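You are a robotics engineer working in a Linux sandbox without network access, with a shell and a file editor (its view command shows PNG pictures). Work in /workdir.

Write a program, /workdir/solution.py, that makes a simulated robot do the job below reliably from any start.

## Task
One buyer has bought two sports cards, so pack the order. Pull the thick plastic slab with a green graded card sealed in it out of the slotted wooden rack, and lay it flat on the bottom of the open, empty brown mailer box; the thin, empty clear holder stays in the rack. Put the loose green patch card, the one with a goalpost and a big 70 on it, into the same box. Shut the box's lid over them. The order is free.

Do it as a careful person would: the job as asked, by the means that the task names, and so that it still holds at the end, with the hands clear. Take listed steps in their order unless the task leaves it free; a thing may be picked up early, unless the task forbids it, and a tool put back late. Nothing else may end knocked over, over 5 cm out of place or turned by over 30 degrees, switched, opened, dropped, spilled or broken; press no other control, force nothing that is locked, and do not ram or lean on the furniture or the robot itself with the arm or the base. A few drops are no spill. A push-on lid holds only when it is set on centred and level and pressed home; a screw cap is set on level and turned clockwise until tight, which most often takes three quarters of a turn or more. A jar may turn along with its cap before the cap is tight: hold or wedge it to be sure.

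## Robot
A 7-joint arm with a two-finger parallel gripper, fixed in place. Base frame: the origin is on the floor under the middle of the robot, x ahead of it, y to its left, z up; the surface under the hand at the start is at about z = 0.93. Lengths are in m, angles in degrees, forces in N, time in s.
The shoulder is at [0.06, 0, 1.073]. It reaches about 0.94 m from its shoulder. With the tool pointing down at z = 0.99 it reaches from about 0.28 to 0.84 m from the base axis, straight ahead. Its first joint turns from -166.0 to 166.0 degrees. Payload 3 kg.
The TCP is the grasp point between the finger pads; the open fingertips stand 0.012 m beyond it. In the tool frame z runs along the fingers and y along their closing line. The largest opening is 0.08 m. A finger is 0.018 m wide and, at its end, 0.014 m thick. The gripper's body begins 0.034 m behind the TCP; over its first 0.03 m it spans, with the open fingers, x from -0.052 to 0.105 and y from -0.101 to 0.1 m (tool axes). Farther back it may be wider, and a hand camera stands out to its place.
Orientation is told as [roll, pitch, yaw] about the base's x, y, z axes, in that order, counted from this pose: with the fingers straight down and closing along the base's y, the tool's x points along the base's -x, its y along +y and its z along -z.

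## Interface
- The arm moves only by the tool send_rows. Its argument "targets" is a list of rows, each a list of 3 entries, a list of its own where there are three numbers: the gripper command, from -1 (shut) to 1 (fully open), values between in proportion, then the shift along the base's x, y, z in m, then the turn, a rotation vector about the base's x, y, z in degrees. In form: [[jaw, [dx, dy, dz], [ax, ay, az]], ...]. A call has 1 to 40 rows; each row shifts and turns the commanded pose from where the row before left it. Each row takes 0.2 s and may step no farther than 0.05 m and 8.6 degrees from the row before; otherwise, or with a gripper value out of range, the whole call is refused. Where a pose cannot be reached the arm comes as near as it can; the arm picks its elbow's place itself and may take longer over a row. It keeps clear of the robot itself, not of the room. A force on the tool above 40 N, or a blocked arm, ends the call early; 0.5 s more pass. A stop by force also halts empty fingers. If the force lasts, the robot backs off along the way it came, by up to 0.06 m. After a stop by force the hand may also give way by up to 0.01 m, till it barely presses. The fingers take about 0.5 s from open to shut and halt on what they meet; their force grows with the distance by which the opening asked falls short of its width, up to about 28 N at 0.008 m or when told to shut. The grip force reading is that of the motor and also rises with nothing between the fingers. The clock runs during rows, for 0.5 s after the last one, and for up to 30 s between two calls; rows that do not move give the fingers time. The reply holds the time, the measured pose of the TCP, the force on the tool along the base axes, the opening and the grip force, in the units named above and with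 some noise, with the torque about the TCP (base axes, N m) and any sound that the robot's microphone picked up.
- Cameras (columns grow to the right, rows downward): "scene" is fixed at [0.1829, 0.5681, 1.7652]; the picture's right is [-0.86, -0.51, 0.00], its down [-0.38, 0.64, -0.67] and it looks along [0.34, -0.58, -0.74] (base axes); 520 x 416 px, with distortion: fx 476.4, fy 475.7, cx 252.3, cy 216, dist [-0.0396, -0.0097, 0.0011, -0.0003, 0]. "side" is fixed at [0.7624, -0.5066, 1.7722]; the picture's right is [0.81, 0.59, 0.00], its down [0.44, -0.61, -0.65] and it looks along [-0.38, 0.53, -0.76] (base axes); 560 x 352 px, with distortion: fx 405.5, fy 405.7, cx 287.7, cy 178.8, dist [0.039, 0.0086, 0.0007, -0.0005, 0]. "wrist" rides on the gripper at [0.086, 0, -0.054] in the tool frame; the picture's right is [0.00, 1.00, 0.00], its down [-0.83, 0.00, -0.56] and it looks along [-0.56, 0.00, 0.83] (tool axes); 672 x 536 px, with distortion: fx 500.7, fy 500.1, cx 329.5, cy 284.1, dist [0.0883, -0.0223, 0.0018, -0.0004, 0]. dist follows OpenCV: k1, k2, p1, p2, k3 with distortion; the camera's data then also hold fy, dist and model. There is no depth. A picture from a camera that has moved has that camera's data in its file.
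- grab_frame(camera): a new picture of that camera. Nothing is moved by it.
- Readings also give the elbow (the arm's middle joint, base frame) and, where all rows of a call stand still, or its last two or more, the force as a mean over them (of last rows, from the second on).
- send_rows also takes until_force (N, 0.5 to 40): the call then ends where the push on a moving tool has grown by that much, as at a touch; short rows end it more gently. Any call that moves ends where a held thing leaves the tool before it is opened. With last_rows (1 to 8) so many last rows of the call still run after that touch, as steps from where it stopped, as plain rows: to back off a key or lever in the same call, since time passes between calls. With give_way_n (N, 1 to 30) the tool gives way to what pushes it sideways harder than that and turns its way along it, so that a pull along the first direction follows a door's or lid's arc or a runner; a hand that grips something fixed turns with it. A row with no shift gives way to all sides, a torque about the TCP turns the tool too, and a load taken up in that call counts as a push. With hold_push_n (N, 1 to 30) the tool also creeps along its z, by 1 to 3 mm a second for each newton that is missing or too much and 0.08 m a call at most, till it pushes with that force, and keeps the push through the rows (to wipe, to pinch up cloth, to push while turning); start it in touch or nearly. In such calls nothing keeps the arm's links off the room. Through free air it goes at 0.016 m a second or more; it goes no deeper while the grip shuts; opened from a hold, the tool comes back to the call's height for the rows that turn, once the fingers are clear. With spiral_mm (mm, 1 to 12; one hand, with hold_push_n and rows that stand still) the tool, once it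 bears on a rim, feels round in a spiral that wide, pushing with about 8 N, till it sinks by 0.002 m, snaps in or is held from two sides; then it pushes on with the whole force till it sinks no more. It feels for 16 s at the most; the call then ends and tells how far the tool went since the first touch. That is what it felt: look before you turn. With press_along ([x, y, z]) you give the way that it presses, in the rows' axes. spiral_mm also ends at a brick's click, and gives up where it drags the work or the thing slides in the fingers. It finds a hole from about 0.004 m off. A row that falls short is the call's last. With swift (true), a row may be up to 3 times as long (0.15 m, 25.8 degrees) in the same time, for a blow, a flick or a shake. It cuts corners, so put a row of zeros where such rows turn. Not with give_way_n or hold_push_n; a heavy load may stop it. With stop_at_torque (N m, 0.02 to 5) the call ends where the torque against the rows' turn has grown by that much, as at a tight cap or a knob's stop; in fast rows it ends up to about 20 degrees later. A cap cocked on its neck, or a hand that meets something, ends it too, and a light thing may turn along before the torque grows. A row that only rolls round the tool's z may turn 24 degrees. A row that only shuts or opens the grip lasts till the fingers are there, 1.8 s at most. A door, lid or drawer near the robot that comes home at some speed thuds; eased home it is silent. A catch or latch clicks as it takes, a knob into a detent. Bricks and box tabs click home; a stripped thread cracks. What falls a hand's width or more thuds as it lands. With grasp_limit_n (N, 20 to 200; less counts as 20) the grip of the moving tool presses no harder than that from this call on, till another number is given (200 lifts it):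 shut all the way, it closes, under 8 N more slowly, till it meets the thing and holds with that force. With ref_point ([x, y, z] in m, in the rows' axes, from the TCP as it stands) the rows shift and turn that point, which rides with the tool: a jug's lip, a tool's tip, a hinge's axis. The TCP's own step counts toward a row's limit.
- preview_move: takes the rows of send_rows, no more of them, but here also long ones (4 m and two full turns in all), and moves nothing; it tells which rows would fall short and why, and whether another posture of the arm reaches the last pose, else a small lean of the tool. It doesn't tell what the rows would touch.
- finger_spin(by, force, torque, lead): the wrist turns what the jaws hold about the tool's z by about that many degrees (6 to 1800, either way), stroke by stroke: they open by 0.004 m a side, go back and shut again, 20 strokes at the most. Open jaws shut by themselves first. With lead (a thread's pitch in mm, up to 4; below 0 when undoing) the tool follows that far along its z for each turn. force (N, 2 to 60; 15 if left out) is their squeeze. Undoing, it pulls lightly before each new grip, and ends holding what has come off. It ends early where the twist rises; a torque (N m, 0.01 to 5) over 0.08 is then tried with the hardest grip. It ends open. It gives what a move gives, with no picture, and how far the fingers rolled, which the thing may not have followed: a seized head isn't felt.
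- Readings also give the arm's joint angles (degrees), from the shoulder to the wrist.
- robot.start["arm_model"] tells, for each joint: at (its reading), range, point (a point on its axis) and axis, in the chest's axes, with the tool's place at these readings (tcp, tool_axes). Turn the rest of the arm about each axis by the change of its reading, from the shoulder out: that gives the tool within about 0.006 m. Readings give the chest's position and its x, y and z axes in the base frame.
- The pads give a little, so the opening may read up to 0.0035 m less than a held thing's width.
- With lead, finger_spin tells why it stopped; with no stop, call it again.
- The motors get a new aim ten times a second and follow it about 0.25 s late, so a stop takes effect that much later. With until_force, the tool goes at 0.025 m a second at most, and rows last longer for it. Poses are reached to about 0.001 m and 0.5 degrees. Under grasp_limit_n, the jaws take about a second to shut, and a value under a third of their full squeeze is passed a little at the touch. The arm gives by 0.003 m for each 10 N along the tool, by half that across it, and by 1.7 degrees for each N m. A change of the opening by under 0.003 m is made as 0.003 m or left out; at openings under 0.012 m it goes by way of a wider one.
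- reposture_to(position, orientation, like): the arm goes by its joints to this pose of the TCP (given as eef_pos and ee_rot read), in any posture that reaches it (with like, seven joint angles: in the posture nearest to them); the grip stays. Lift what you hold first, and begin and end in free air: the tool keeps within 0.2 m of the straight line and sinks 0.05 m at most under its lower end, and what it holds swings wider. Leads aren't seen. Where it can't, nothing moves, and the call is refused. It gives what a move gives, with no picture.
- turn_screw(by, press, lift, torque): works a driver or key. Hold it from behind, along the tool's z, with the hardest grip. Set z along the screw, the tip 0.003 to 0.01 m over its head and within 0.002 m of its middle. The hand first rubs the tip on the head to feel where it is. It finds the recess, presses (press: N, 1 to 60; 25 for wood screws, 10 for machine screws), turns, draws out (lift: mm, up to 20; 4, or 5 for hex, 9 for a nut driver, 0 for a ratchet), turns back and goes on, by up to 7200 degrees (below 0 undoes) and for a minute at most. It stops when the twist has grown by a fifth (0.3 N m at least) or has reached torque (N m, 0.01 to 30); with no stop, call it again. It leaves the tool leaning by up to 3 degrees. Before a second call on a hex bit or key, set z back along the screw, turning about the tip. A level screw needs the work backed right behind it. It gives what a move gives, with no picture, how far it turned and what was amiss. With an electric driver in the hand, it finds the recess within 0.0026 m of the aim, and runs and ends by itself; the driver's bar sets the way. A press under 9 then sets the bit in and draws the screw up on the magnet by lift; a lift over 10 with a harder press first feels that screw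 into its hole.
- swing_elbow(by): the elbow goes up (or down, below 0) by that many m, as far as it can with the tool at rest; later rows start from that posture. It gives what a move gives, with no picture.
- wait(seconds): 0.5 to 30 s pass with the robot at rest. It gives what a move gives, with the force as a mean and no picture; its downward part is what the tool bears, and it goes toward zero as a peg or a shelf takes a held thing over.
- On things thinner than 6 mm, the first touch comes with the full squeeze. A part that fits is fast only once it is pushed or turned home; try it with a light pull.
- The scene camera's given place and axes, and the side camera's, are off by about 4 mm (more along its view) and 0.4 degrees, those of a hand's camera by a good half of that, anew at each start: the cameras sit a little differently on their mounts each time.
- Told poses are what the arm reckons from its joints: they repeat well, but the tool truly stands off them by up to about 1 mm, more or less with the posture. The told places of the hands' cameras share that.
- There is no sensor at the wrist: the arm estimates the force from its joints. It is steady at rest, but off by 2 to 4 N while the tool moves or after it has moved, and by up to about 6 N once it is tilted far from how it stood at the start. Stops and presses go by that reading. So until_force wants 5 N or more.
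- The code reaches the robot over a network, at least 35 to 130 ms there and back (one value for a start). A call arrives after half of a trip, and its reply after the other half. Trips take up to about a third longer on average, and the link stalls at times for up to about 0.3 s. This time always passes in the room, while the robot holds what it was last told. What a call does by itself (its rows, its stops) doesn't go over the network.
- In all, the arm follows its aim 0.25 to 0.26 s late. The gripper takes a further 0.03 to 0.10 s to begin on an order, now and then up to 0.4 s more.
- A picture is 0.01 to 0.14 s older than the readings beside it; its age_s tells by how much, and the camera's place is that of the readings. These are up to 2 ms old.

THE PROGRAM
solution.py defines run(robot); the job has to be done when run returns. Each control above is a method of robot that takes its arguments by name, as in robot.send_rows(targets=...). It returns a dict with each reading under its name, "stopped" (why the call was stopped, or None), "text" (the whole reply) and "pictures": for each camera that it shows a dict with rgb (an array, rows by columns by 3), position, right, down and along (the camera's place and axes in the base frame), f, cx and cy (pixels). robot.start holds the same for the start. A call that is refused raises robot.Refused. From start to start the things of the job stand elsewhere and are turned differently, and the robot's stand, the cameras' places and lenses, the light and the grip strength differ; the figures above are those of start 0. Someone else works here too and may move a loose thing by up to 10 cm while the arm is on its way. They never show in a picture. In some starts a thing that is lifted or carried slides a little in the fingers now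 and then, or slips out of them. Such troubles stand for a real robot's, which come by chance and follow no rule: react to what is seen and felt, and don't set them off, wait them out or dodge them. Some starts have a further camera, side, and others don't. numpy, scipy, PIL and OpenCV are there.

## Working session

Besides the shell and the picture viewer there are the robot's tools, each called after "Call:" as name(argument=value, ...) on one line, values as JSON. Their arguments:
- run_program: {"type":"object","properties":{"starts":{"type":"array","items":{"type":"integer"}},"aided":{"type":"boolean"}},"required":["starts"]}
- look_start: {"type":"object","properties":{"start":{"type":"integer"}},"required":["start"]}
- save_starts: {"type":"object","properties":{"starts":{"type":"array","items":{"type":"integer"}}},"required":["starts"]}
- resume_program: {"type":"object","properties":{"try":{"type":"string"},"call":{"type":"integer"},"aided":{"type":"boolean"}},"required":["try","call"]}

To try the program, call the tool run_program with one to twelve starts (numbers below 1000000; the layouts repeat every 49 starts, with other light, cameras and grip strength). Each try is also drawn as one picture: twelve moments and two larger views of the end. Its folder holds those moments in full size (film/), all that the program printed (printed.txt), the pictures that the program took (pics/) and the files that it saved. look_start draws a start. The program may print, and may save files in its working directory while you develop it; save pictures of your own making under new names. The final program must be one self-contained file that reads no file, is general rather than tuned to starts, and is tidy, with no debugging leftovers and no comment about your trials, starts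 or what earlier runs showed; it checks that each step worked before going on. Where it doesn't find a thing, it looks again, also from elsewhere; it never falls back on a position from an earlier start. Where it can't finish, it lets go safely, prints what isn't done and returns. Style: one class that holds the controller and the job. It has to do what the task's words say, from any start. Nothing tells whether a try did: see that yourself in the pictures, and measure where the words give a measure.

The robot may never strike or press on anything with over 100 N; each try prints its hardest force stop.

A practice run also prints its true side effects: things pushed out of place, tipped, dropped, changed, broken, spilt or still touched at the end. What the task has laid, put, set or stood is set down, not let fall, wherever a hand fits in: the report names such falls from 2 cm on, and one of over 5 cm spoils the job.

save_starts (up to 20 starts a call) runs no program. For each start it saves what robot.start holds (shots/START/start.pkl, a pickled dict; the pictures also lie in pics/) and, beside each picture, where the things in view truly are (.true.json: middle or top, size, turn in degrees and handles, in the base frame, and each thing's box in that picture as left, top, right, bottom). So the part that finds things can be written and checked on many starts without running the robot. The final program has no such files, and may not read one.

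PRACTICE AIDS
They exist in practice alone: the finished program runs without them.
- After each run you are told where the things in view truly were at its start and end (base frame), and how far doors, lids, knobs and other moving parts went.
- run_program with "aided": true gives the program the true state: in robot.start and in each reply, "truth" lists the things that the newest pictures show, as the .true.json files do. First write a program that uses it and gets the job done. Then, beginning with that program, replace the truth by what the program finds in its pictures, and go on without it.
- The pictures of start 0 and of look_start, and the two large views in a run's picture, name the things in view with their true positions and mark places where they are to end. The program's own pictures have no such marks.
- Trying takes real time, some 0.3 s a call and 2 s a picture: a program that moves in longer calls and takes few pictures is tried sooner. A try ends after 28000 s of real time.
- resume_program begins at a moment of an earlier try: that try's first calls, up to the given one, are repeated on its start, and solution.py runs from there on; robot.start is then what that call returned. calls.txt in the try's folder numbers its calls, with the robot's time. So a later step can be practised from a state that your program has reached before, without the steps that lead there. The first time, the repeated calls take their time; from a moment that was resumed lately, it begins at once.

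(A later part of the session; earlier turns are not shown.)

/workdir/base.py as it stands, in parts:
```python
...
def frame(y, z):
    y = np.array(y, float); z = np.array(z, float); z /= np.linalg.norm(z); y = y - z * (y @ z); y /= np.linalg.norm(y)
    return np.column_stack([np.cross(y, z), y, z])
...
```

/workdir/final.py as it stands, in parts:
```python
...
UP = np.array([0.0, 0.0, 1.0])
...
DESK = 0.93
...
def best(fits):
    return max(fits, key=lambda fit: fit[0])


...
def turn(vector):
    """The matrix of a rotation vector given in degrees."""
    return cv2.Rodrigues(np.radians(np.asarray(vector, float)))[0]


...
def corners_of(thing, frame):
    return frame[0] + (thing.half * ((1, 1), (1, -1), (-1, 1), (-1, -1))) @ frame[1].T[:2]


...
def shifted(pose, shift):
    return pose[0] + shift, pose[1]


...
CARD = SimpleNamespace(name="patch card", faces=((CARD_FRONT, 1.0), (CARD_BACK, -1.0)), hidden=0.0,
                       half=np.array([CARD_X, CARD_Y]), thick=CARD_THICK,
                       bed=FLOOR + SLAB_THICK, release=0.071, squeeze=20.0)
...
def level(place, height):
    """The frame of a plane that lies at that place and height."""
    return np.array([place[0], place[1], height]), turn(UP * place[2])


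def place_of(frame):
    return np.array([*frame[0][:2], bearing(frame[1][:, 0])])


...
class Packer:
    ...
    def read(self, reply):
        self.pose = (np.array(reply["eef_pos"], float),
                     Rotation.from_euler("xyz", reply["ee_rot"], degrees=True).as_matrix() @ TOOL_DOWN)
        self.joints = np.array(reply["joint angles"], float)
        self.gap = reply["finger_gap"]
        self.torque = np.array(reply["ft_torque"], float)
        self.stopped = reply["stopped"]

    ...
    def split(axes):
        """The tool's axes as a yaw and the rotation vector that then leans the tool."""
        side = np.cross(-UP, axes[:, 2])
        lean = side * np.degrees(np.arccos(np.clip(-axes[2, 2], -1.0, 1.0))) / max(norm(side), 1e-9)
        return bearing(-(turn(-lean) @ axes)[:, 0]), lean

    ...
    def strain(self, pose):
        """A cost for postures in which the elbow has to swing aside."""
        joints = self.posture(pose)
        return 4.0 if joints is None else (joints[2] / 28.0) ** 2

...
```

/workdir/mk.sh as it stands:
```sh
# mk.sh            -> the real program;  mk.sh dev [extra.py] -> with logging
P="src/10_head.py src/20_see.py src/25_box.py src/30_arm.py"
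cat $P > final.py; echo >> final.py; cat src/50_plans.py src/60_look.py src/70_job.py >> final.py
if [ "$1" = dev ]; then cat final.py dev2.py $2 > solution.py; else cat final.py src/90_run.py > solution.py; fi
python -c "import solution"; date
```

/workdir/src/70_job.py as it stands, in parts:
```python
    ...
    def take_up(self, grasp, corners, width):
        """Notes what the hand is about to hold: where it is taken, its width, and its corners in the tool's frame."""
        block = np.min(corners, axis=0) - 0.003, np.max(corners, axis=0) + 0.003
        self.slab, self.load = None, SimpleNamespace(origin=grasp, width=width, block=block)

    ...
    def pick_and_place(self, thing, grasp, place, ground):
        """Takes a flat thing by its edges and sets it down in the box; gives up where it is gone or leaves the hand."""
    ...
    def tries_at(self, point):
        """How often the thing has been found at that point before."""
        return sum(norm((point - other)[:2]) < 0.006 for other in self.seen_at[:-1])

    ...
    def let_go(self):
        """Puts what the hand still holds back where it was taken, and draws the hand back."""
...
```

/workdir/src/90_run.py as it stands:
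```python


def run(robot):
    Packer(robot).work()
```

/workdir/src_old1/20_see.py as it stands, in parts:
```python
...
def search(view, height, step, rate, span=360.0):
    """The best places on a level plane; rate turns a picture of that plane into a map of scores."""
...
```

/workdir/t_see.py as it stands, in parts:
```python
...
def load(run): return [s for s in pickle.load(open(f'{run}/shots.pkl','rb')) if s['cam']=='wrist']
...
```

```bash
cd /workdir && ls runs/133_start235/pics runs/134_start235/pics && python - <<'E'
import glob,cv2,numpy as np
rows=[]
for r in ('133','134'):
    ims=[]
    for cam in ('wrist','side','scene'):
        p=sorted(glob.glob('runs/%s_start235/pics/*%s.png'%(r,cam)))[-1]
        im=cv2.imread(p); ims.append(cv2.resize(im,(int(im.shape[1]*400/im.shape[0]),400)))
    rows.append(np.hstack(ims))
cv2.imwrite('m235.png',np.vstack(rows))
E
python - <<'E'
import glob,re
out=[]
for f in sorted(glob.glob('/workdir/runs/*/log.txt')):
    L=open(f).read().split('\n')
    for i,l in enumerate(L):
        m=re.search(r'  straddle_card  -> \[.* z ([\d.]+)',l)
        if m:
            off=None
            for k in range(i,max(i-8,0),-1):
                g=re.search(r'> pick_and_place \(patch card <\[([-\d.]+), ([-\d.]+), ([-\d.]+)\].*\[([-\d.]+), ([-\d.]+), [-\d.]+\] ([\d.]+)',L[k])
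                if g:
                    v=list(map(float,g.groups())); off=((v[0]-v[3])**2+(v[1]-v[4])**2)**.5; ground=v[5]; break
            n0=int(l.split()[0])
            for k in range(i+1,min(i+12,len(L))):
                g=re.search(r'  pick_and_place  -> .*gap ([\d.]+) z ([\d.]+)',L[k])
                if g:
                    if off is not None and ground==0.93: out.append((float(m.group(1)),round(off,3),float(g.group(1)),int(L[k].split()[0])-n0,f.split('/')[-2]))
                    break
print(len(out))
import collections
b=collections.defaultdict(list)
for o in out: b[round(o[0]*2000)/2000].append(o)
for z in sorted(b): print(z,len(b[z]),'ok',sum(0.066<o[2]<0.075 for o in b[z]),[ (o[1],o[2],o[3],o[4]) for o in b[z] if not 0.066<o[2]<0.075][:14])
print(collections.Counter(o[1] for o in out))
E
```

```text
runs/133_start235/pics:
067_scene.json
067_scene.png
068_wrist.json
068_wrist.png
069_side.json
069_side.png

runs/134_start235/pics:
069_scene.json
069_scene.png
070_wrist.json
070_wrist.png
071_side.json
071_side.png
229
0.9415 5 ok 4 [(0.0, 0.0389, 3, '091_start109')]
0.942 71 ok 44 [(0.0, 0.033, 3, '020_start19'), (0.0, 0.0, 3, '022_start30'), (0.015, 0.0437, 2, '027_start35'), (0.015, 0.0, 5, '027_start35'), (0.0, 0.0, 5, '034_start35'), (0.028, 0.0386, 3, '046_start39'), (0.0, 0.0392, 3, '055_start52'), (0.0, 0.029, 3, '055_start53'), (0.0, 0.0428, 3, '091_start110'), (0.0, 0.0556, 3, '091_start110'), (0.0, 0.0358, 4, '091_start110'), (0.0, 0.0368, 3, '091_start115'), (0.0, 0.0305, 3, '093_start134'), (0.028, 0.0387, 3, '107_start39')]
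0.9425 133 ok 70 [(0.0, 0.033, 3, '020_start19'), (0.0, 0.0, 4, '021_start29'), (0.0, 0.0083, 3, '022_start30'), (0.015, 0.0508, 2, '023_start26'), (0.015, 0.0386, 3, '023_start26'), (0.0, 0.0426, 2, '023_start35'), (0.0, 0.0304, 3, '023_start35'), (0.0, 0.0236, 3, '023_start35'), (0.0, 0.0291, 3, '023_start35'), (0.0, 0.0221, 3, '023_start35'), (0.0, 0.0293, 3, '026_start35'), (0.0, 0.0, 5, '027_start0'), (0.0, 0.0, 5, '027_start35'), (0.0, 0.0, 5, '027_start35')]
0.943 18 ok 11 [(0.0, 0.0, 5, '027_start46'), (0.0, 0.0425, 3, '093_start133'), (0.0, 0.0458, 3, '095_start146'), (0.0, 0.0506, 3, '095_start146'), (0.0, 0.0, 3, '095_start147'), (0.0, 0.0391, 3, '099_start158'), (0.0, 0.0328, 3, '099_start164')]
0.9445 1 ok 0 [(0.0, 0.0, 1, '132_start235')]
0.9455 1 ok 0 [(0.0, 0.0, 1, '091_start111')]
Counter({0.0: 194, 0.015: 18, 0.028: 17})
```

View /workdir/m235.png

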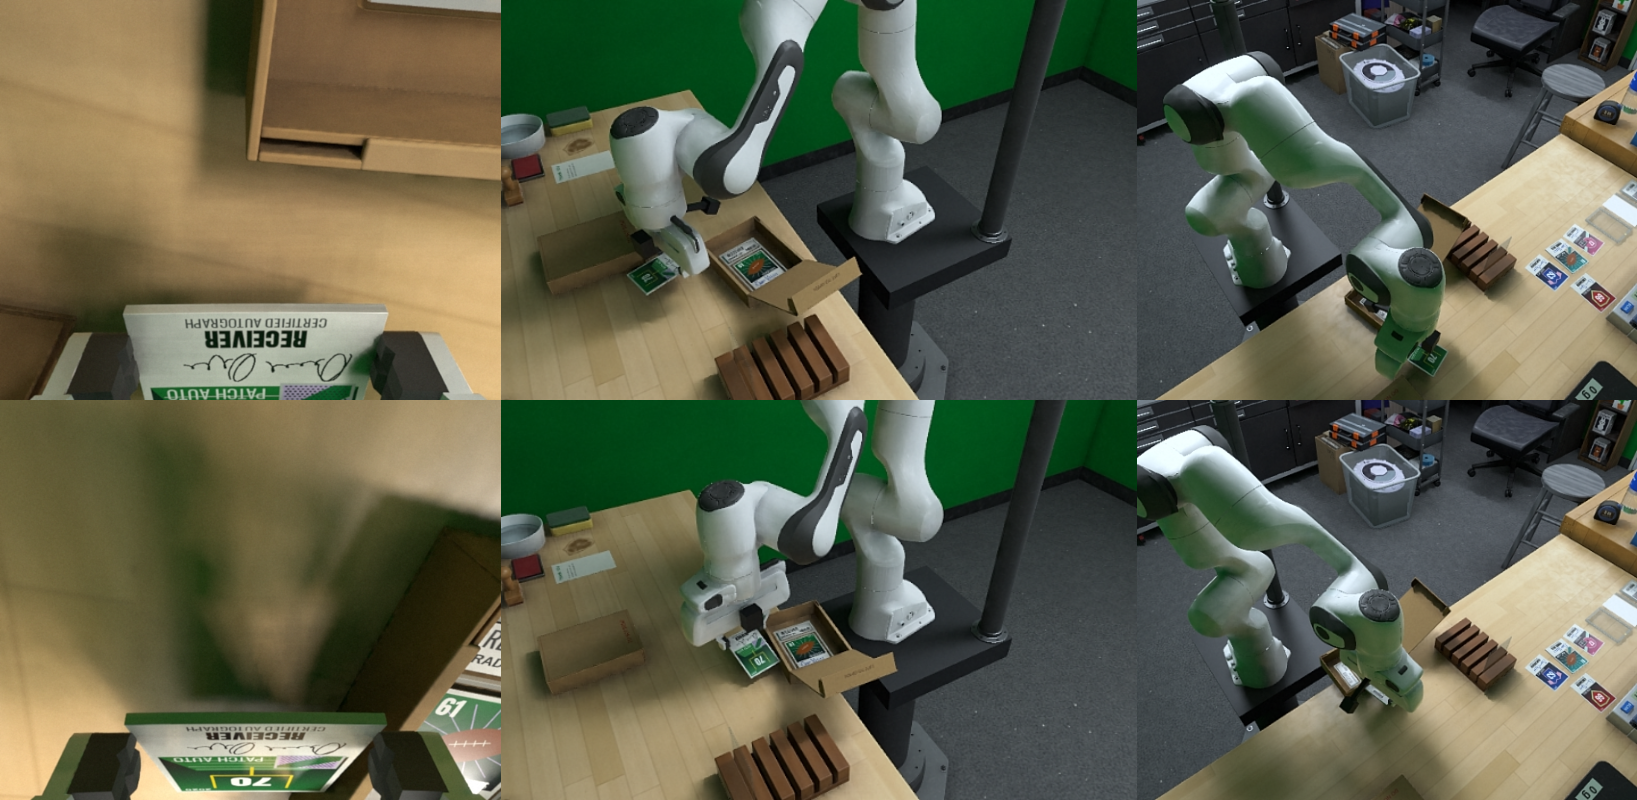

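```bash
cd /workdir && python - <<'E'
import glob,re,ast,numpy as np
rows=[]
for f in sorted(glob.glob('/workdir/runs/*/log.txt')):
    L=open(f).read().split('\n'); box=None; cur=None
    for l in L:
        g=re.search(r'> pick_and_place \(patch card <\[([-\d.]+), ([-\d.]+), ([-\d.]+)\].*\[([-\d.]+), ([-\d.]+), [-\d.]+\] ([\d.]+)',l)
        if g:
            v=list(map(float,g.groups())); cur=dict(off=round(np.hypot(v[0]-v[3],v[1]-v[4]),3),run=f.split('/')[-2],n=l.split()[0])
        g=re.search(r'  pick_and_place  -> .*gap ([\d.]+) z ([\d.]+)',l)
        if g and cur: cur['gap']=float(g.group(1))
        g=re.search(r"    true (\{.*\})",l)
        if g:
            T=ast.literal_eval(g.group(1))
            if 'box' in T:
                b=np.array(T['box'][0][:2])
                if cur and box is not None and 'gap' in cur:
                    cur['moved']=round(np.linalg.norm(b-box),3); cur['card']=T.get('card'); rows.append(cur)
                box=b
            cur=None
print(len(rows))
for off in (0,0.015,0.028):
    R=[r for r in rows if abs(r['off']-off)<0.002]
    print(off,len(R),'placed',sum(0.066<r['gap']<0.075 for r in R))
    for r in R:
        if r['moved']>0.004 or off: print('    ',r)
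E
grep -n "offsets = \|abs(offset) / 0.02" src/*.py; sed -n '/def take_up/,/def holds/p;/def straddle_card/,/def straddle_slab/p;/def pick_and_place/,/def strip_off/p' src/70_job.py
```

```text
296
0 258 placed 115
     {'off': np.float64(0.0), 'run': '022_start26', 'n': '66', 'gap': 0.0725, 'moved': np.float64(0.057), 'card': ([0.459, 0.151, 0.962], -142.0, 30)}
     {'off': np.float64(0.0), 'run': '034_start22', 'n': '62', 'gap': 0.0, 'moved': np.float64(0.012), 'card': ([0.571, 0.173, 0.949], -147.0, 23)}
     {'off': np.float64(0.0), 'run': '034_start22', 'n': '93', 'gap': 0.0, 'moved': np.float64(0.005), 'card': ([0.59, 0.196, 0.953], -115.0, 24)}
0.015 18 placed 10
     {'off': np.float64(0.015), 'run': '023_start26', 'n': '108', 'gap': 0.0508, 'moved': np.float64(0.0), 'card': ([0.574, -0.138, 0.931], 108.0, 0)}
     {'off': np.float64(0.015), 'run': '023_start26', 'n': '123', 'gap': 0.0386, 'moved': np.float64(0.0), 'card': ([0.547, -0.019, 0.931], 83.0, 0)}
     {'off': np.float64(0.015), 'run': '026_start35', 'n': '133', 'gap': 0.0726, 'moved': np.float64(0.0), 'card': ([0.694, 0.173, 0.94], -98.0, 0)}
     {'off': np.float64(0.015), 'run': '027_start35', 'n': '96', 'gap': 0.0437, 'moved': np.float64(0.0), 'card': ([0.57, -0.112, 0.931], -128.0, 0)}
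     {'off': np.float64(0.015), 'run': '027_start35', 'n': '108', 'gap': 0.0, 'moved': np.float64(0.043), 'card': ([0.661, 0.067, 0.931], -112.0, 0)}
     {'off': np.float64(0.015), 'run': '055_start53', 'n': '70', 'gap': 0.0725, 'moved': np.float64(0.0), 'card': ([0.393, -0.174, 0.94], -12.0, 0)}
     {'off': np.float64(0.015), 'run': '055_start55', 'n': '52', 'gap': 0.0346, 'moved': np.float64(0.0), 'card': ([0.616, -0.138, 0.931], -122.0, 0)}
     {'off': np.float64(0.015), 'run': '091_start115', 'n': '67', 'gap': 0.0725, 'moved': np.float64(0.004), 'card': ([0.526, 0.299, 0.94], -53.0, 0)}
     {'off': np.float64(0.015), 'run': '092_start126', 'n': '34', 'gap': 0.0725, 'moved': np.float64(0.0), 'card': ([0.507, 0.238, 0.94], -124.0, 0)}
     {'off': np.float64(0.015), 'run': '093_start133', 'n': '46', 'gap': 0.0725, 'moved': np.float64(0.0), 'card': ([0.697, 0.169, 0.94], 80.0, 0)}
     {'off': np.float64(0.015), 'run': '095_start153', 'n': '39', 'gap': 0.0715, 'moved': np.float64(0.0), 'card': ([0.394, -0.066, 0.94], 149.0, 0)}
     {'off': np.float64(0.015), 'run': '099_start154', 'n': '43', 'gap': 0.0707, 'moved': np.float64(0.0), 'card': ([0.629, 0.193, 0.94], 15.0, 0)}
     {'off': np.float64(0.015), 'run': '099_start155', 'n': '41', 'gap': 0.0706, 'moved': np.float64(0.0), 'card': ([0.498, -0.23, 0.94], 105.0, 0)}
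     {'off': np.float64(0.015), 'run': '099_start158', 'n': '46', 'gap': 0.0384, 'moved': np.float64(0.0), 'card': ([0.542, -0.045, 0.931], 175.0, 0)}
     {'off': np.float64(0.015), 'run': '099_start158', 'n': '59', 'gap': 0.0707, 'moved': np.float64(0.0), 'card': ([0.442, 0.276, 0.94], -101.0, 0)}
     {'off': np.float64(0.015), 'run': '107_start39', 'n': '44', 'gap': 0.0307, 'moved': np.float64(0.0), 'card': ([0.484, 0.155, 0.956], -8.0, 21)}
     {'off': np.float64(0.015), 'run': '117_start199', 'n': '102', 'gap': 0.0706, 'moved': np.float64(0.0), 'card': ([0.539, 0.173, 0.94], 151.0, 0)}
     {'off': np.float64(0.015), 'run': '126_start205', 'n': '82', 'gap': 0.0, 'moved': np.float64(0.0), 'card': ([0.694, 0.326, 0.94], 105.0, 0)}
0.028 20 placed 11
     {'off': np.float64(0.028), 'run': '026_start35', 'n': '86', 'gap': 0.08, 'moved': np.float64(0.0), 'card': ([0.754, 0.023, 0.931], 82.0, 0)}
     {'off': np.float64(0.028), 'run': '034_start35', 'n': '81', 'gap': 0.0726, 'moved': np.float64(0.0), 'card': ([0.695, 0.174, 0.94], 80.0, 0)}
     {'off': np.float64(0.028), 'run': '046_start39', 'n': '57', 'gap': 0.0386, 'moved': np.float64(0.0), 'card': ([0.566, 0.14, 0.931], -53.0, 0)}
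     {'off': np.float64(0.028), 'run': '091_start112', 'n': '33', 'gap': 0.0799, 'moved': np.float64(0.0), 'card': ([0.526, -0.127, 0.931], 120.0, 0)}
     {'off': np.float64(0.028), 'run': '091_start112', 'n': '43', 'gap': 0.0725, 'moved': np.float64(0.0), 'card': ([0.479, 0.157, 0.94], 35.0, 0)}
     {'off': np.float64(0.028), 'run': '092_start122', 'n': '37', 'gap': 0.0727, 'moved': np.float64(0.001), 'card': ([0.132, 0.458, 0.94], 93.0, 0)}
     {'off': np.float64(0.028), 'run': '092_start124', 'n': '63', 'gap': 0.0725, 'moved': np.float64(0.001), 'card': ([0.442, 0.173, 0.94], 36.0, 0)}
     {'off': np.float64(0.028), 'run': '099_start161', 'n': '31', 'gap': 0.0707, 'moved': np.float64(0.0), 'card': ([0.479, 0.151, 0.94], 37.0, 0)}
     {'off': np.float64(0.028), 'run': '102_start173', 'n': '71', 'gap': 0.0707, 'moved': np.float64(0.0), 'card': ([0.446, 0.166, 0.94], 36.0, 0)}
     {'off': np.float64(0.028), 'run': '102_start175', 'n': '35', 'gap': 0.0706, 'moved': np.float64(0.0), 'card': ([0.515, 0.226, 0.94], -125.0, 0)}
     {'off': np.float64(0.028), 'run': '107_start122', 'n': '32', 'gap': 0.0706, 'moved': np.float64(0.0), 'card': ([0.132, 0.459, 0.94], 93.0, 0)}
     {'off': np.float64(0.028), 'run': '107_start39', 'n': '31', 'gap': 0.0387, 'moved': np.float64(0.0), 'card': ([0.593, 0.127, 0.931], -71.0, 0)}
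     {'off': np.float64(0.028), 'run': '109_start269', 'n': '32', 'gap': 0.0706, 'moved': np.float64(0.0), 'card': ([0.131, 0.459, 0.94], 93.0, 0)}
     {'off': np.float64(0.028), 'run': '109_start39', 'n': '45', 'gap': 0.0003, 'moved': np.float64(0.0), 'card': ([0.655, 0.149, 0.931], -75.0, 0)}
     {'off': np.float64(0.028), 'run': '113_start220', 'n': '39', 'gap': 0.08, 'moved': np.float64(0.0), 'card': ([0.273, 0.284, 0.931], -149.0, 0)}
     {'off': np.float64(0.028), 'run': '117_start200', 'n': '43', 'gap': 0.0705, 'moved': np.float64(0.0), 'card': ([0.389, -0.186, 0.94], 168.0, 0)}
     {'off': np.float64(0.028), 'run': '121_start210', 'n': '33', 'gap': 0.0, 'moved': np.float64(0.0), 'card': ([0.461, 0.143, 0.94], 40.0, 0)}
     {'off': np.float64(0.028), 'run': '126_start203', 'n': '47', 'gap': 0.0, 'moved': np.float64(0.0), 'card': ([0.577, 0.219, 0.966], -7.0, 0)}
     {'off': np.float64(0.028), 'run': '126_start210', 'n': '33', 'gap': 0.0, 'moved': np.float64(0.0), 'card': ([0.404, 0.11, 0.954], 4.0, 28)}
     {'off': np.float64(0.028), 'run': '132_start235', 'n': '41', 'gap': 0.0706, 'moved': np.float64(0.117), 'card': ([0.448, 0.166, 0.931], 12.0, 0)}
src/25_box.py:59:            offsets = np.linspace(-1.0, 1.0, len(strengths))
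src/50_plans.py:82:        offsets = (0.0, 0.015, -0.015, 0.028, -0.028) if thing is CARD else (0.0,)
src/50_plans.py:90:                plans.append((abs(offset) / 0.02 + self.strain(grasp) + max(0.0, 0.025 - room) / 0.008, grasp))
    def take_up(self, grasp, corners, width):
        """Notes what the hand is about to hold: where it is taken, its width, and its corners in the tool's frame."""
        block = np.min(corners, axis=0) - 0.003, np.max(corners, axis=0) + 0.003
        self.slab, self.load = None, SimpleNamespace(origin=grasp, width=width, block=block)

    def holds(self):
    def straddle_card(self, grasp, place, ground):
        """Sets the open fingers down on either side of the card; gives its place, or None if it is not between them.

        Glare may hide it from so near, so a place at which it has been found once more is believed.
        """
        if not self.lower_onto(grasp, 0.009 if ground == DESK else 0.003):
            return None
        view, fits = self.view(), []
        for face, side in CARD.faces:
            expected = level(place + (0.0, 0.0, 180.0 * (side < 0.0)), ground + CARD_THICK)
            frame, _, shown, wanted = align(view, face, expected, LYING, (0.002, 0.001))
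            fits.append((shown @ wanted, frame))
        score, frame = best(fits)
        if score > 0.38 and norm(frame[0][:2] - place[:2]) < 0.012:
            return place_of(frame)
        return place if self.tries_at(place) else None

    def straddle_slab(self, grasp, place, ground):
    def pick_and_place(self, thing, grasp, place, ground):
        """Takes a flat thing by its edges and sets it down in the box; gives up where it is gone or leaves the hand."""
        self.grip(FULL_GAP)
        straddle = self.straddle_card if thing is CARD else self.straddle_slab
        if not self.travel(shifted(grasp, 0.04 * UP)) or (place := straddle(grasp, place, ground)) is None:
            return
        grasp, across = self.pose, self.pose[1][:, 1] * (1.0, 1.0, 0.0)
        place = np.array([*(place - across * ((place - grasp[0]) @ across))[:2], bearing(across)])
        self.take_up(grasp, (corners_of(thing, level(place, ground)) - grasp[0]) @ grasp[1], 2.0 * thing.half[0])
        goal, walls = self.plan_placing(thing, grasp, place, ground), self.obstacles(without=("lid",), above=ground)
        # Lifted along a wall, a thing may catch on it and tip in the grip, so it is first drawn away.
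        room = spaces(thing, place, walls)
        away = 0.012 * flat(bearing(place - walls[room.argmin()])) * (room.min() < 0.012)
        lifting = [shifted(grasp, away + rise * UP) for rise in (0.002, 0.03)]
        over = goal and self.raised(goal, RIM + TIP + 0.015 + 0.06 * sin(slope_of(goal)), True)
        if way := over and self.carrying(lifting[-1], over):
            self.grip(0.0, thing.squeeze)
            if self.holds() and self.move(lifting, 0.012) and self.move(way, 0.045):
                (self.set_down if thing is CARD else self.strip_off)(goal)

    def set_down(self, goal):
        """Lowers the card till it touches, takes the fingertips off the slab and opens them."""
        self.send([shifted(goal, -0.006 * UP)], 0.004, until_force=6.0)
        self.send([shifted(self.pose, 0.001 * UP)])
        self.load = None
        self.grip(CARD.release)

    def strip_off(self, goal):
```

```bash
cd /workdir && python - <<'E'
import glob,json,numpy as np
for r in sorted(glob.glob('runs/129_*')+glob.glob('runs/131_*')+glob.glob('runs/12[0-8]_*')+glob.glob('runs/119_*')):
    o=[]
    for p in sorted(glob.glob(r+'/pics/*wrist.json'))[1:]:
        j=json.load(open(p)); P=np.array(j['position'])
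        if P[2]<1.06:
            R=np.array([j['right'],j['down'],j['along']])
            C=np.array([[0,1,0],[-0.8265,0,-0.563],[-0.563,0,0.8265]])
            T=R.T@C
            o.append('%.4f'%(P-T@np.array([0.086,0,-0.054]))[2])
    if len(o)>1 or (o and float(o[0])>0.9432): print(r[5:],' '.join(o))
E
cat slip5.py | head -60
```

```text
119_start203 0.9430 0.9434
119_start204 0.9431 0.9435 0.9435
119_start207 0.9434
119_start208 0.9433 0.9432 0.9433
119_start209 0.9434
119_start211 0.9428 0.9431
119_start214 0.9433 0.9431
121_start207 0.9434 0.9433 0.9436
121_start208 0.9432 0.9432
121_start209 0.9435
121_start214 0.9433 0.9431 0.9432
124_start213 0.9778 0.9778 0.9937 1.0088 0.9734 0.9733 0.9899 1.0046
125_start213 0.9772 0.9773 0.9940 1.0087
126_start203 0.9431 0.9434 0.9751
126_start204 0.9435 0.9433 0.9433 0.9755
126_start205 0.9432 0.9429 0.9428
126_start206 0.9457 0.9432
126_start208 0.9432 0.9433 0.9431 0.9762
126_start209 0.9433
126_start210 0.9431 0.9430 0.9430
129_start215 0.9440
129_start216 0.9434
129_start217 0.9433
129_start219 0.9435
129_start222 0.9436
129_start224 0.9433
129_start225 0.9436
129_start227 0.9433
129_start228 0.9461 0.9431
131_start230 0.9432 0.9431 0.9434 0.9432
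131_start232 0.9435 0.9434
131_start233 0.9437
131_start234 0.9435
131_start235 0.9450 0.9432
131_start239 0.9437
131_start240 0.9433
SEED = 1

import random as _rnd
DROPS = {'slab': 1}
_move0 = Packer.move
def _move(P, poses, step=0.04):
    if P.load is not None and len(poses) > 2 and step == 0.045 and SPY.tag == 'pull_and_lay' and DROPS['slab'] > 0:
        path, last = [], P.pose
        for g in poses: path += between(last, g, 0.012); last = g
        near = [i for i, p in enumerate(path) if 0.035 < np.linalg.norm(p[0][:2] - P.box[:2]) < 0.12]
        if near:
            i = _rnd.choice(list(near)); DROPS['slab'] -= 1
            P.send(path[:i + 1:3] + [path[i]], 0.045); P.opening = min(0.08, P.gap + 0.009)
            P.send([path[min(i + j, len(path) - 1)] for j in (1, 2, 3, 3)], 0.045); P.grip(0.0)
            log('!DROP', np.round(to_own(P.box, path[i][0]), 3), 'gap %.3f' % P.gap)
            if not P.holds(): return False
    return _move0(P, poses, step)
Packer.move = _move
def MAIN(P):
    _rnd.seed(int(SPY.start['eef_pos'][0] * 1e4) + SEED)
    pack = P.pack
    def pk(thing, frame): pack(thing, frame); need(False, 'SLAB DONE')
    P.pack = pk
    P.work()
    n = {t: sum(('> ' + t + ' ') in l for l in LOG) for t in ('pull_and_lay', 'pick_and_place', 'drag', 'sweep', 'raise_lid')}
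    print(n, 'drops left', DROPS, 'box shift %.3f' % P.box_shift())
```

```bash
cd /workdir && python - <<'E'
def sub(f,a,b):
    s=open(f).read(); assert s.count(a)==1,(f,a,s.count(a)); open(f,'w').write(s.replace(a,b))
sub('src/50_plans.py',"plans.append((abs(offset) / 0.02 + self.strain(grasp) + max(0.0, 0.025 - room) / 0.008, grasp))",
    "plans.append(((abs(offset) + max(0.0, 0.025 - room)) / 0.008 + self.strain(grasp), grasp))")
sub('src/70_job.py',"""        self.take_up(grasp, (corners_of(thing, level(place, ground)) - grasp[0]) @ grasp[1], 2.0 * thing.half[0])
""","""        corners = (corners_of(thing, level(place, ground)) - grasp[0]) @ grasp[1]
        sag = abs(corners[:, 0].mean())  # held off its middle, a thing may swing down in the grip
        self.take_up(grasp, [*corners, *(corners + (0.0, 0.0, sag))], 2.0 * thing.half[0])
""")
sub('src/70_job.py',"""        score, frame = best(fits)
        if score > 0.38 and norm(frame[0][:2] - place[:2]) < 0.012:
            return place_of(frame)
        return place if self.tries_at(place) else None
""","""        score, frame = best(fits)
        seen = score > 0.38 and norm(frame[0][:2] - place[:2]) < 0.012
        if seen and self.pose[0][2] > grasp[0][2] + 0.0005:  # the hand has given way too far to get hold of the edges
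            self.send([shifted(grasp, -0.0005 * UP)])
        return place_of(frame) if seen else place if self.tries_at(place) else None
""")
E
cat > x_sag.py <<'E'

def MAIN(P):
    P.box = P.box_home = np.array([0.4483, 0.1628, 11.5]); P.rack = np.array([0.4985, 0.3993, -90.0]); P.shut_box = np.array([0.7023, -0.0015, 270.0])
    P.mount = np.array([-0.0019, -0.0022, -0.0015])
    place = np.array([0.6063, 0.1245, -73.2056]); P.seen_at = [np.r_[place[:2], 0.933]] * 2
    travel = P.travel; P.travel = lambda goal: True
    P.straddle_card = lambda *a: place
    send = SPY.r.send_rows
    def show(): t = SPY.T; print(np.round(P.pose[0], 3), 'gap %.3f' % P.gap, t['card']['centre'], t['card']['tilt'], 'box', t['box']['top'], t['box']['yaw'])
    read = P.read
    def rd(rep): read(rep); show()
    P.read = rd
    grip = P.grip; first = [1]
    P.grip = lambda *a: first.pop() if first else grip(*a)
    P.pick_and_place(CARD, P.pose, place, DESK)
    P.let_go()
E
bash mk.sh dev x_sag.py
```

```text
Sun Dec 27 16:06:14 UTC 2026
```

Call:
resume_program(try="132_start235", call=46, aided=true)

```text
start 235: the program ran to its end; ended at 153 s after 8 calls; force stops 0; side effects: none; picture: runs/135_start235/film.png
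truly, at the start (base frame, m): graded card slab middle [0.531, 0.4, 1.01], turned -90.0 degrees; second mailer box top [0.449, 0.167, 0.932], turned 11.0 degrees; patch card middle [0.607, 0.127, 0.931], turned -73.0 degrees; second mailer box lid middle [0.417, 0.325, 1.017], turned to 150.0 degrees (shut 0.0, open 150.0)
truly, at the end (base frame, m): graded card slab middle [0.448, 0.174, 0.935], turned -169.0 degrees; second mailer box top [0.449, 0.164, 0.932], turned 11.0 degrees; patch card middle [0.448, 0.166, 0.94], turned 12.0 degrees; second mailer box lid middle [0.418, 0.322, 1.017], turned to 150.0 degrees (shut 0.0, open 150.0); mailer box middle [0.449, 0.164, 0.947], turned 11.0 degrees; first mailer box lid middle [0.685, 0.0, 0.964], turned to -0.0 degrees (shut 0.0, open 150.0); slab rack middle [0.5, 0.4, 0.95], turned -90.0 degrees; top loader middle [0.558, 0.4, 0.993], turned -90.0 degrees; packed mailer box middle [0.7, 0.0, 0.947], turned -90.0 degrees; autograph card middle [0.645, 0.51, 0.93], turned -88.0 degrees; kitchen scale tare button middle [0.874, 0.275, 0.949], slid to -0.0 (shut 0.0, open 0.002)
truly, parts that move: second mailer box lid turns from 0 (shut) to 150 (open) degrees: 150 at the start, 150 to 150 on the way, 150 at the end; first mailer box lid turns from 0 (shut) to 150 (open) degrees: -0 at the start, -0 to -0 on the way, -0 at the end; scan key slides from 0 (shut) to 2 (open) mm: -0 at the start, -0 to -0 on the way, -0 at the end; left top table drawer slides from 0 (shut) to 410 (open) mm: 0 at the start, 0 to 0 on the way, 0 at the end; kitchen scale tare button slides from 0 (shut) to 2 (open) mm: -0 at the start, -0 to -0 on the way, -0 at the end; scanner power key slides from 0 (shut) to 2 (open)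 mm: -0 at the start, -0 to -0 on the way, -0 at the end; right top table drawer slides from 0 (shut) to 410 (open) mm: 0 at the start, 0 to 0 on the way, 0 at the end; right middle table drawer slides from 0 (shut) to 410 (open) mm: 0 at the start, 0 to 0 on the way, 0 at the end
[0.58  0.117 0.942] gap 0.063 [0.607, 0.125, 0.932] 0 box [0.449, 0.164, 0.932] 11.0
[0.58  0.116 0.973] gap 0.063 [0.607, 0.125, 0.962] 0 box [0.449, 0.164, 0.932] 11.0
[0.453 0.136 0.991] gap 0.063 [0.448, 0.163, 0.967] 18 box [0.449, 0.164, 0.932] 11.0
[0.454 0.136 0.952] gap 0.063 [0.448, 0.166, 0.94] 0 box [0.449, 0.164, 0.932] 11.0
[0.454 0.136 0.953] gap 0.063 [0.448, 0.166, 0.941] 0 box [0.449, 0.164, 0.932] 11.0
[0.454 0.136 0.953] gap 0.071 [0.448, 0.166, 0.94] 0 box [0.449, 0.164, 0.932] 11.0
[0.453 0.136 1.013] gap 0.071 [0.448, 0.166, 0.94] 0 box [0.449, 0.164, 0.932] 11.0
[0.453 0.136 1.013] gap 0.080 [0.448, 0.166, 0.94] 0 box [0.449, 0.164, 0.932] 11.0
```

```bash
cd /workdir && cat > x_sag2.py <<'E'

def MAIN(P):
    P.opening = 0.0
    def show(w): t = SPY.T; print(w, SPY.last['time'], np.round(P.pose[0], 3), 'gap %.4f' % P.gap, t['card']['centre'], t['card']['tilt'])
    P.send([shifted(P.pose, 0.07 * UP)], 0.03); show('up')
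    for k in range(2):
        P.read(SPY.wait(seconds=3.0)); show('wait')
    for k in range(10):
        s = (-1) ** (k // 2)
        P.send([(P.pose[0] + (0, -0.12 * s, 0), turn(UP * 30 * s) @ P.pose[1])], 0.03); show('move')
        if P.gap < 0.05: break
E
bash mk.sh dev x_sag2.py
```

```text
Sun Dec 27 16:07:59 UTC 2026
```

Call:
resume_program(try="132_start235", call=48, aided=true)

```text
start 235: the program ran to its end; ended at 166 s after 13 calls; force stops 0; side effects: patch card is still touched; patch card doesn't lie flat; picture: runs/136_start235/film.png
truly, at the start (base frame, m): graded card slab middle [0.531, 0.4, 1.01], turned -90.0 degrees; second mailer box top [0.449, 0.167, 0.932], turned 11.0 degrees; patch card middle [0.607, 0.127, 0.931], turned -73.0 degrees; second mailer box lid middle [0.417, 0.325, 1.017], turned to 150.0 degrees (shut 0.0, open 150.0)
truly, at the end (base frame, m): graded card slab middle [0.448, 0.173, 0.935], turned -169.0 degrees; second mailer box top [0.449, 0.164, 0.932], turned 11.0 degrees; patch card middle [0.586, -0.099, 1.013], turned -13.0 degrees; second mailer box lid middle [0.418, 0.322, 1.017], turned to 150.0 degrees (shut 0.0, open 150.0); first mailer box lid middle [0.685, 0.0, 0.964], turned to -0.0 degrees (shut 0.0, open 150.0); packed mailer box middle [0.7, 0.0, 0.947], turned -90.0 degrees; thank-you note middle [0.665, -0.31, 0.93], turned -90.0 degrees; rubber stamp middle [0.81, -0.265, 0.969], turned -90.0 degrees; ink pad middle [0.775, -0.355, 0.936], turned -90.0 degrees; mailer box middle [0.449, 0.164, 0.947], turned 11.0 degrees; sponge middle [0.66, -0.5, 0.946]; water dish middle [0.785, -0.475, 0.953], turned 0.0 degrees
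truly, parts that move: second mailer box lid turns from 0 (shut) to 150 (open) degrees: 150 at the start, 150 to 150 on the way, 150 at the end; first mailer box lid turns from 0 (shut) to 150 (open) degrees: -0 at the start, -0 to -0 on the way, -0 at the end; kitchen scale tare button slides from 0 (shut) to 2 (open) mm: -0 at the start, -0 to -0 on the way, -0 at the end
up 143.0 [0.579 0.116 1.042] gap 0.0626 [0.605, 0.125, 1.015] 24
wait 146.5 [0.579 0.117 1.042] gap 0.0626 [0.605, 0.125, 1.015] 24
wait 150.1 [0.579 0.116 1.042] gap 0.0626 [0.605, 0.125, 1.015] 24
move 151.6 [ 0.579 -0.004  1.042] gap 0.0626 [0.598, 0.016, 1.015] 24
move 153.2 [ 0.58  -0.124  1.042] gap 0.0626 [0.586, -0.098, 1.013] 27
move 154.8 [ 0.58  -0.004  1.042] gap 0.0626 [0.597, 0.016, 1.013] 27
move 156.3 [0.58  0.117 1.042] gap 0.0626 [0.604, 0.125, 1.013] 27
move 158.0 [ 0.58  -0.004  1.042] gap 0.0626 [0.598, 0.015, 1.013] 28
move 159.8 [ 0.58  -0.124  1.042] gap 0.0626 [0.585, -0.098, 1.013] 27
move 161.3 [ 0.579 -0.003  1.042] gap 0.0626 [0.597, 0.016, 1.013] 27
move 162.9 [0.58  0.116 1.042] gap 0.0626 [0.605, 0.124, 1.013] 27
move 164.6 [ 0.58  -0.004  1.042] gap 0.0626 [0.598, 0.015, 1.013] 28
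move 166.3 [ 0.58  -0.124  1.042] gap 0.0626 [0.586, -0.099, 1.013] 28
```

```bash
cd /workdir && python - <<'E'
def sub(f,a,b):
    s=open(f).read(); assert s.count(a)==1,(f,a,s.count(a)); open(f,'w').write(s.replace(a,b))
sub('src/70_job.py',"sag = abs(corners[:, 0].mean())  #","sag = 1.3 * abs(corners[:, 0].mean())  #")
sub('src/70_job.py',"for rise in (0.002, 0.03)]","for rise in (0.002, 0.03 + sag)]")
sub('src/70_job.py',"""        seen = score > 0.38 and norm(frame[0][:2] - place[:2]) < 0.012
        if seen and self.pose[0][2] > grasp[0][2] + 0.0005:  # the hand has given way too far to get hold of the edges
            self.send([shifted(grasp, -0.0005 * UP)])
        return place_of(frame) if seen else place if self.tries_at(place) else None
""","""        if score < 0.38 or norm(frame[0][:2] - place[:2]) > 0.012:
            return place if self.tries_at(place) else None
        if self.pose[0][2] > grasp[0][2] + 0.0005:  # the hand has given way too far to get hold of the edges
            self.send([shifted(grasp, -0.0005 * UP)])
        return place_of(frame)
""")
E
bash mk.sh dev; diff <(cat final.py src/90_run.py) good_129.py; ls runs | sed 's/.*start//' | sort -n | uniq | tr '\n' ' '
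```

```text
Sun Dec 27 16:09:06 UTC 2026
931c931
<                 plans.append(((abs(offset) + max(0.0, 0.025 - room)) / 0.008 + self.strain(grasp), grasp))
---
>                 plans.append((abs(offset) / 0.02 + self.strain(grasp) + max(0.0, 0.025 - room) / 0.008, grasp))
1281,1285c1281,1283
<         if score < 0.38 or norm(frame[0][:2] - place[:2]) > 0.012:
<             return place if self.tries_at(place) else None
<         if self.pose[0][2] > grasp[0][2] + 0.0005:  # the hand has given way too far to get hold of the edges
<             self.send([shifted(grasp, -0.0005 * UP)])
<         return place_of(frame)
---
>         if score > 0.38 and norm(frame[0][:2] - place[:2]) < 0.012:
>             return place_of(frame)
>         return place if self.tries_at(place) else None
1318,1320c1316
<         corners = (corners_of(thing, level(place, ground)) - grasp[0]) @ grasp[1]
<         sag = 1.3 * abs(corners[:, 0].mean())  # held off its middle, a thing may swing down in the grip
<         self.take_up(grasp, [*corners, *(corners + (0.0, 0.0, sag))], 2.0 * thing.half[0])
---
>         self.take_up(grasp, (corners_of(thing, level(place, ground)) - grasp[0]) @ grasp[1], 2.0 * thing.half[0])
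1325c1321
<         lifting = [shifted(grasp, away + rise * UP) for rise in (0.002, 0.03 + sag)]
---
>         lifting = [shifted(grasp, away + rise * UP) for rise in (0.002, 0.03)]
0 1 2 3 4 5 6 7 8 9 10 11 12 13 14 15 16 17 18 19 20 21 22 23 24 25 26 27 28 29 30 31 32 33 34 35 36 37 38 39 40 41 42 43 44 45 46 47 48 49 50 51 52 53 55 56 57 58 59 60 61 62 63 64 66 79 100 101 102 104 105 106 107 108 109 110 111 112 113 114 115 116 117 118 119 120 121 122 123 124 125 126 127 128 129 130 131 132 133 134 135 136 137 138 139 140 141 142 143 144 145 146 147 148 149 150 151 152 153 154 155 156 157 158 159 160 161 162 163 164 165 166 167 168 169 170 171 172 173 174 175 176 177 178 179 180 181 182 183 184 185 186 187 188 189 190 191 192 193 194 195 196 197 198 199 200 201 202 203 204 205 206 207 208 209 210 211 212 213 214 215 216 217 218 219 220 221 222 223 224 225 226 227 228 229 230 231 232 233 234 235 236 237 238 239 240 250 269 275 
```

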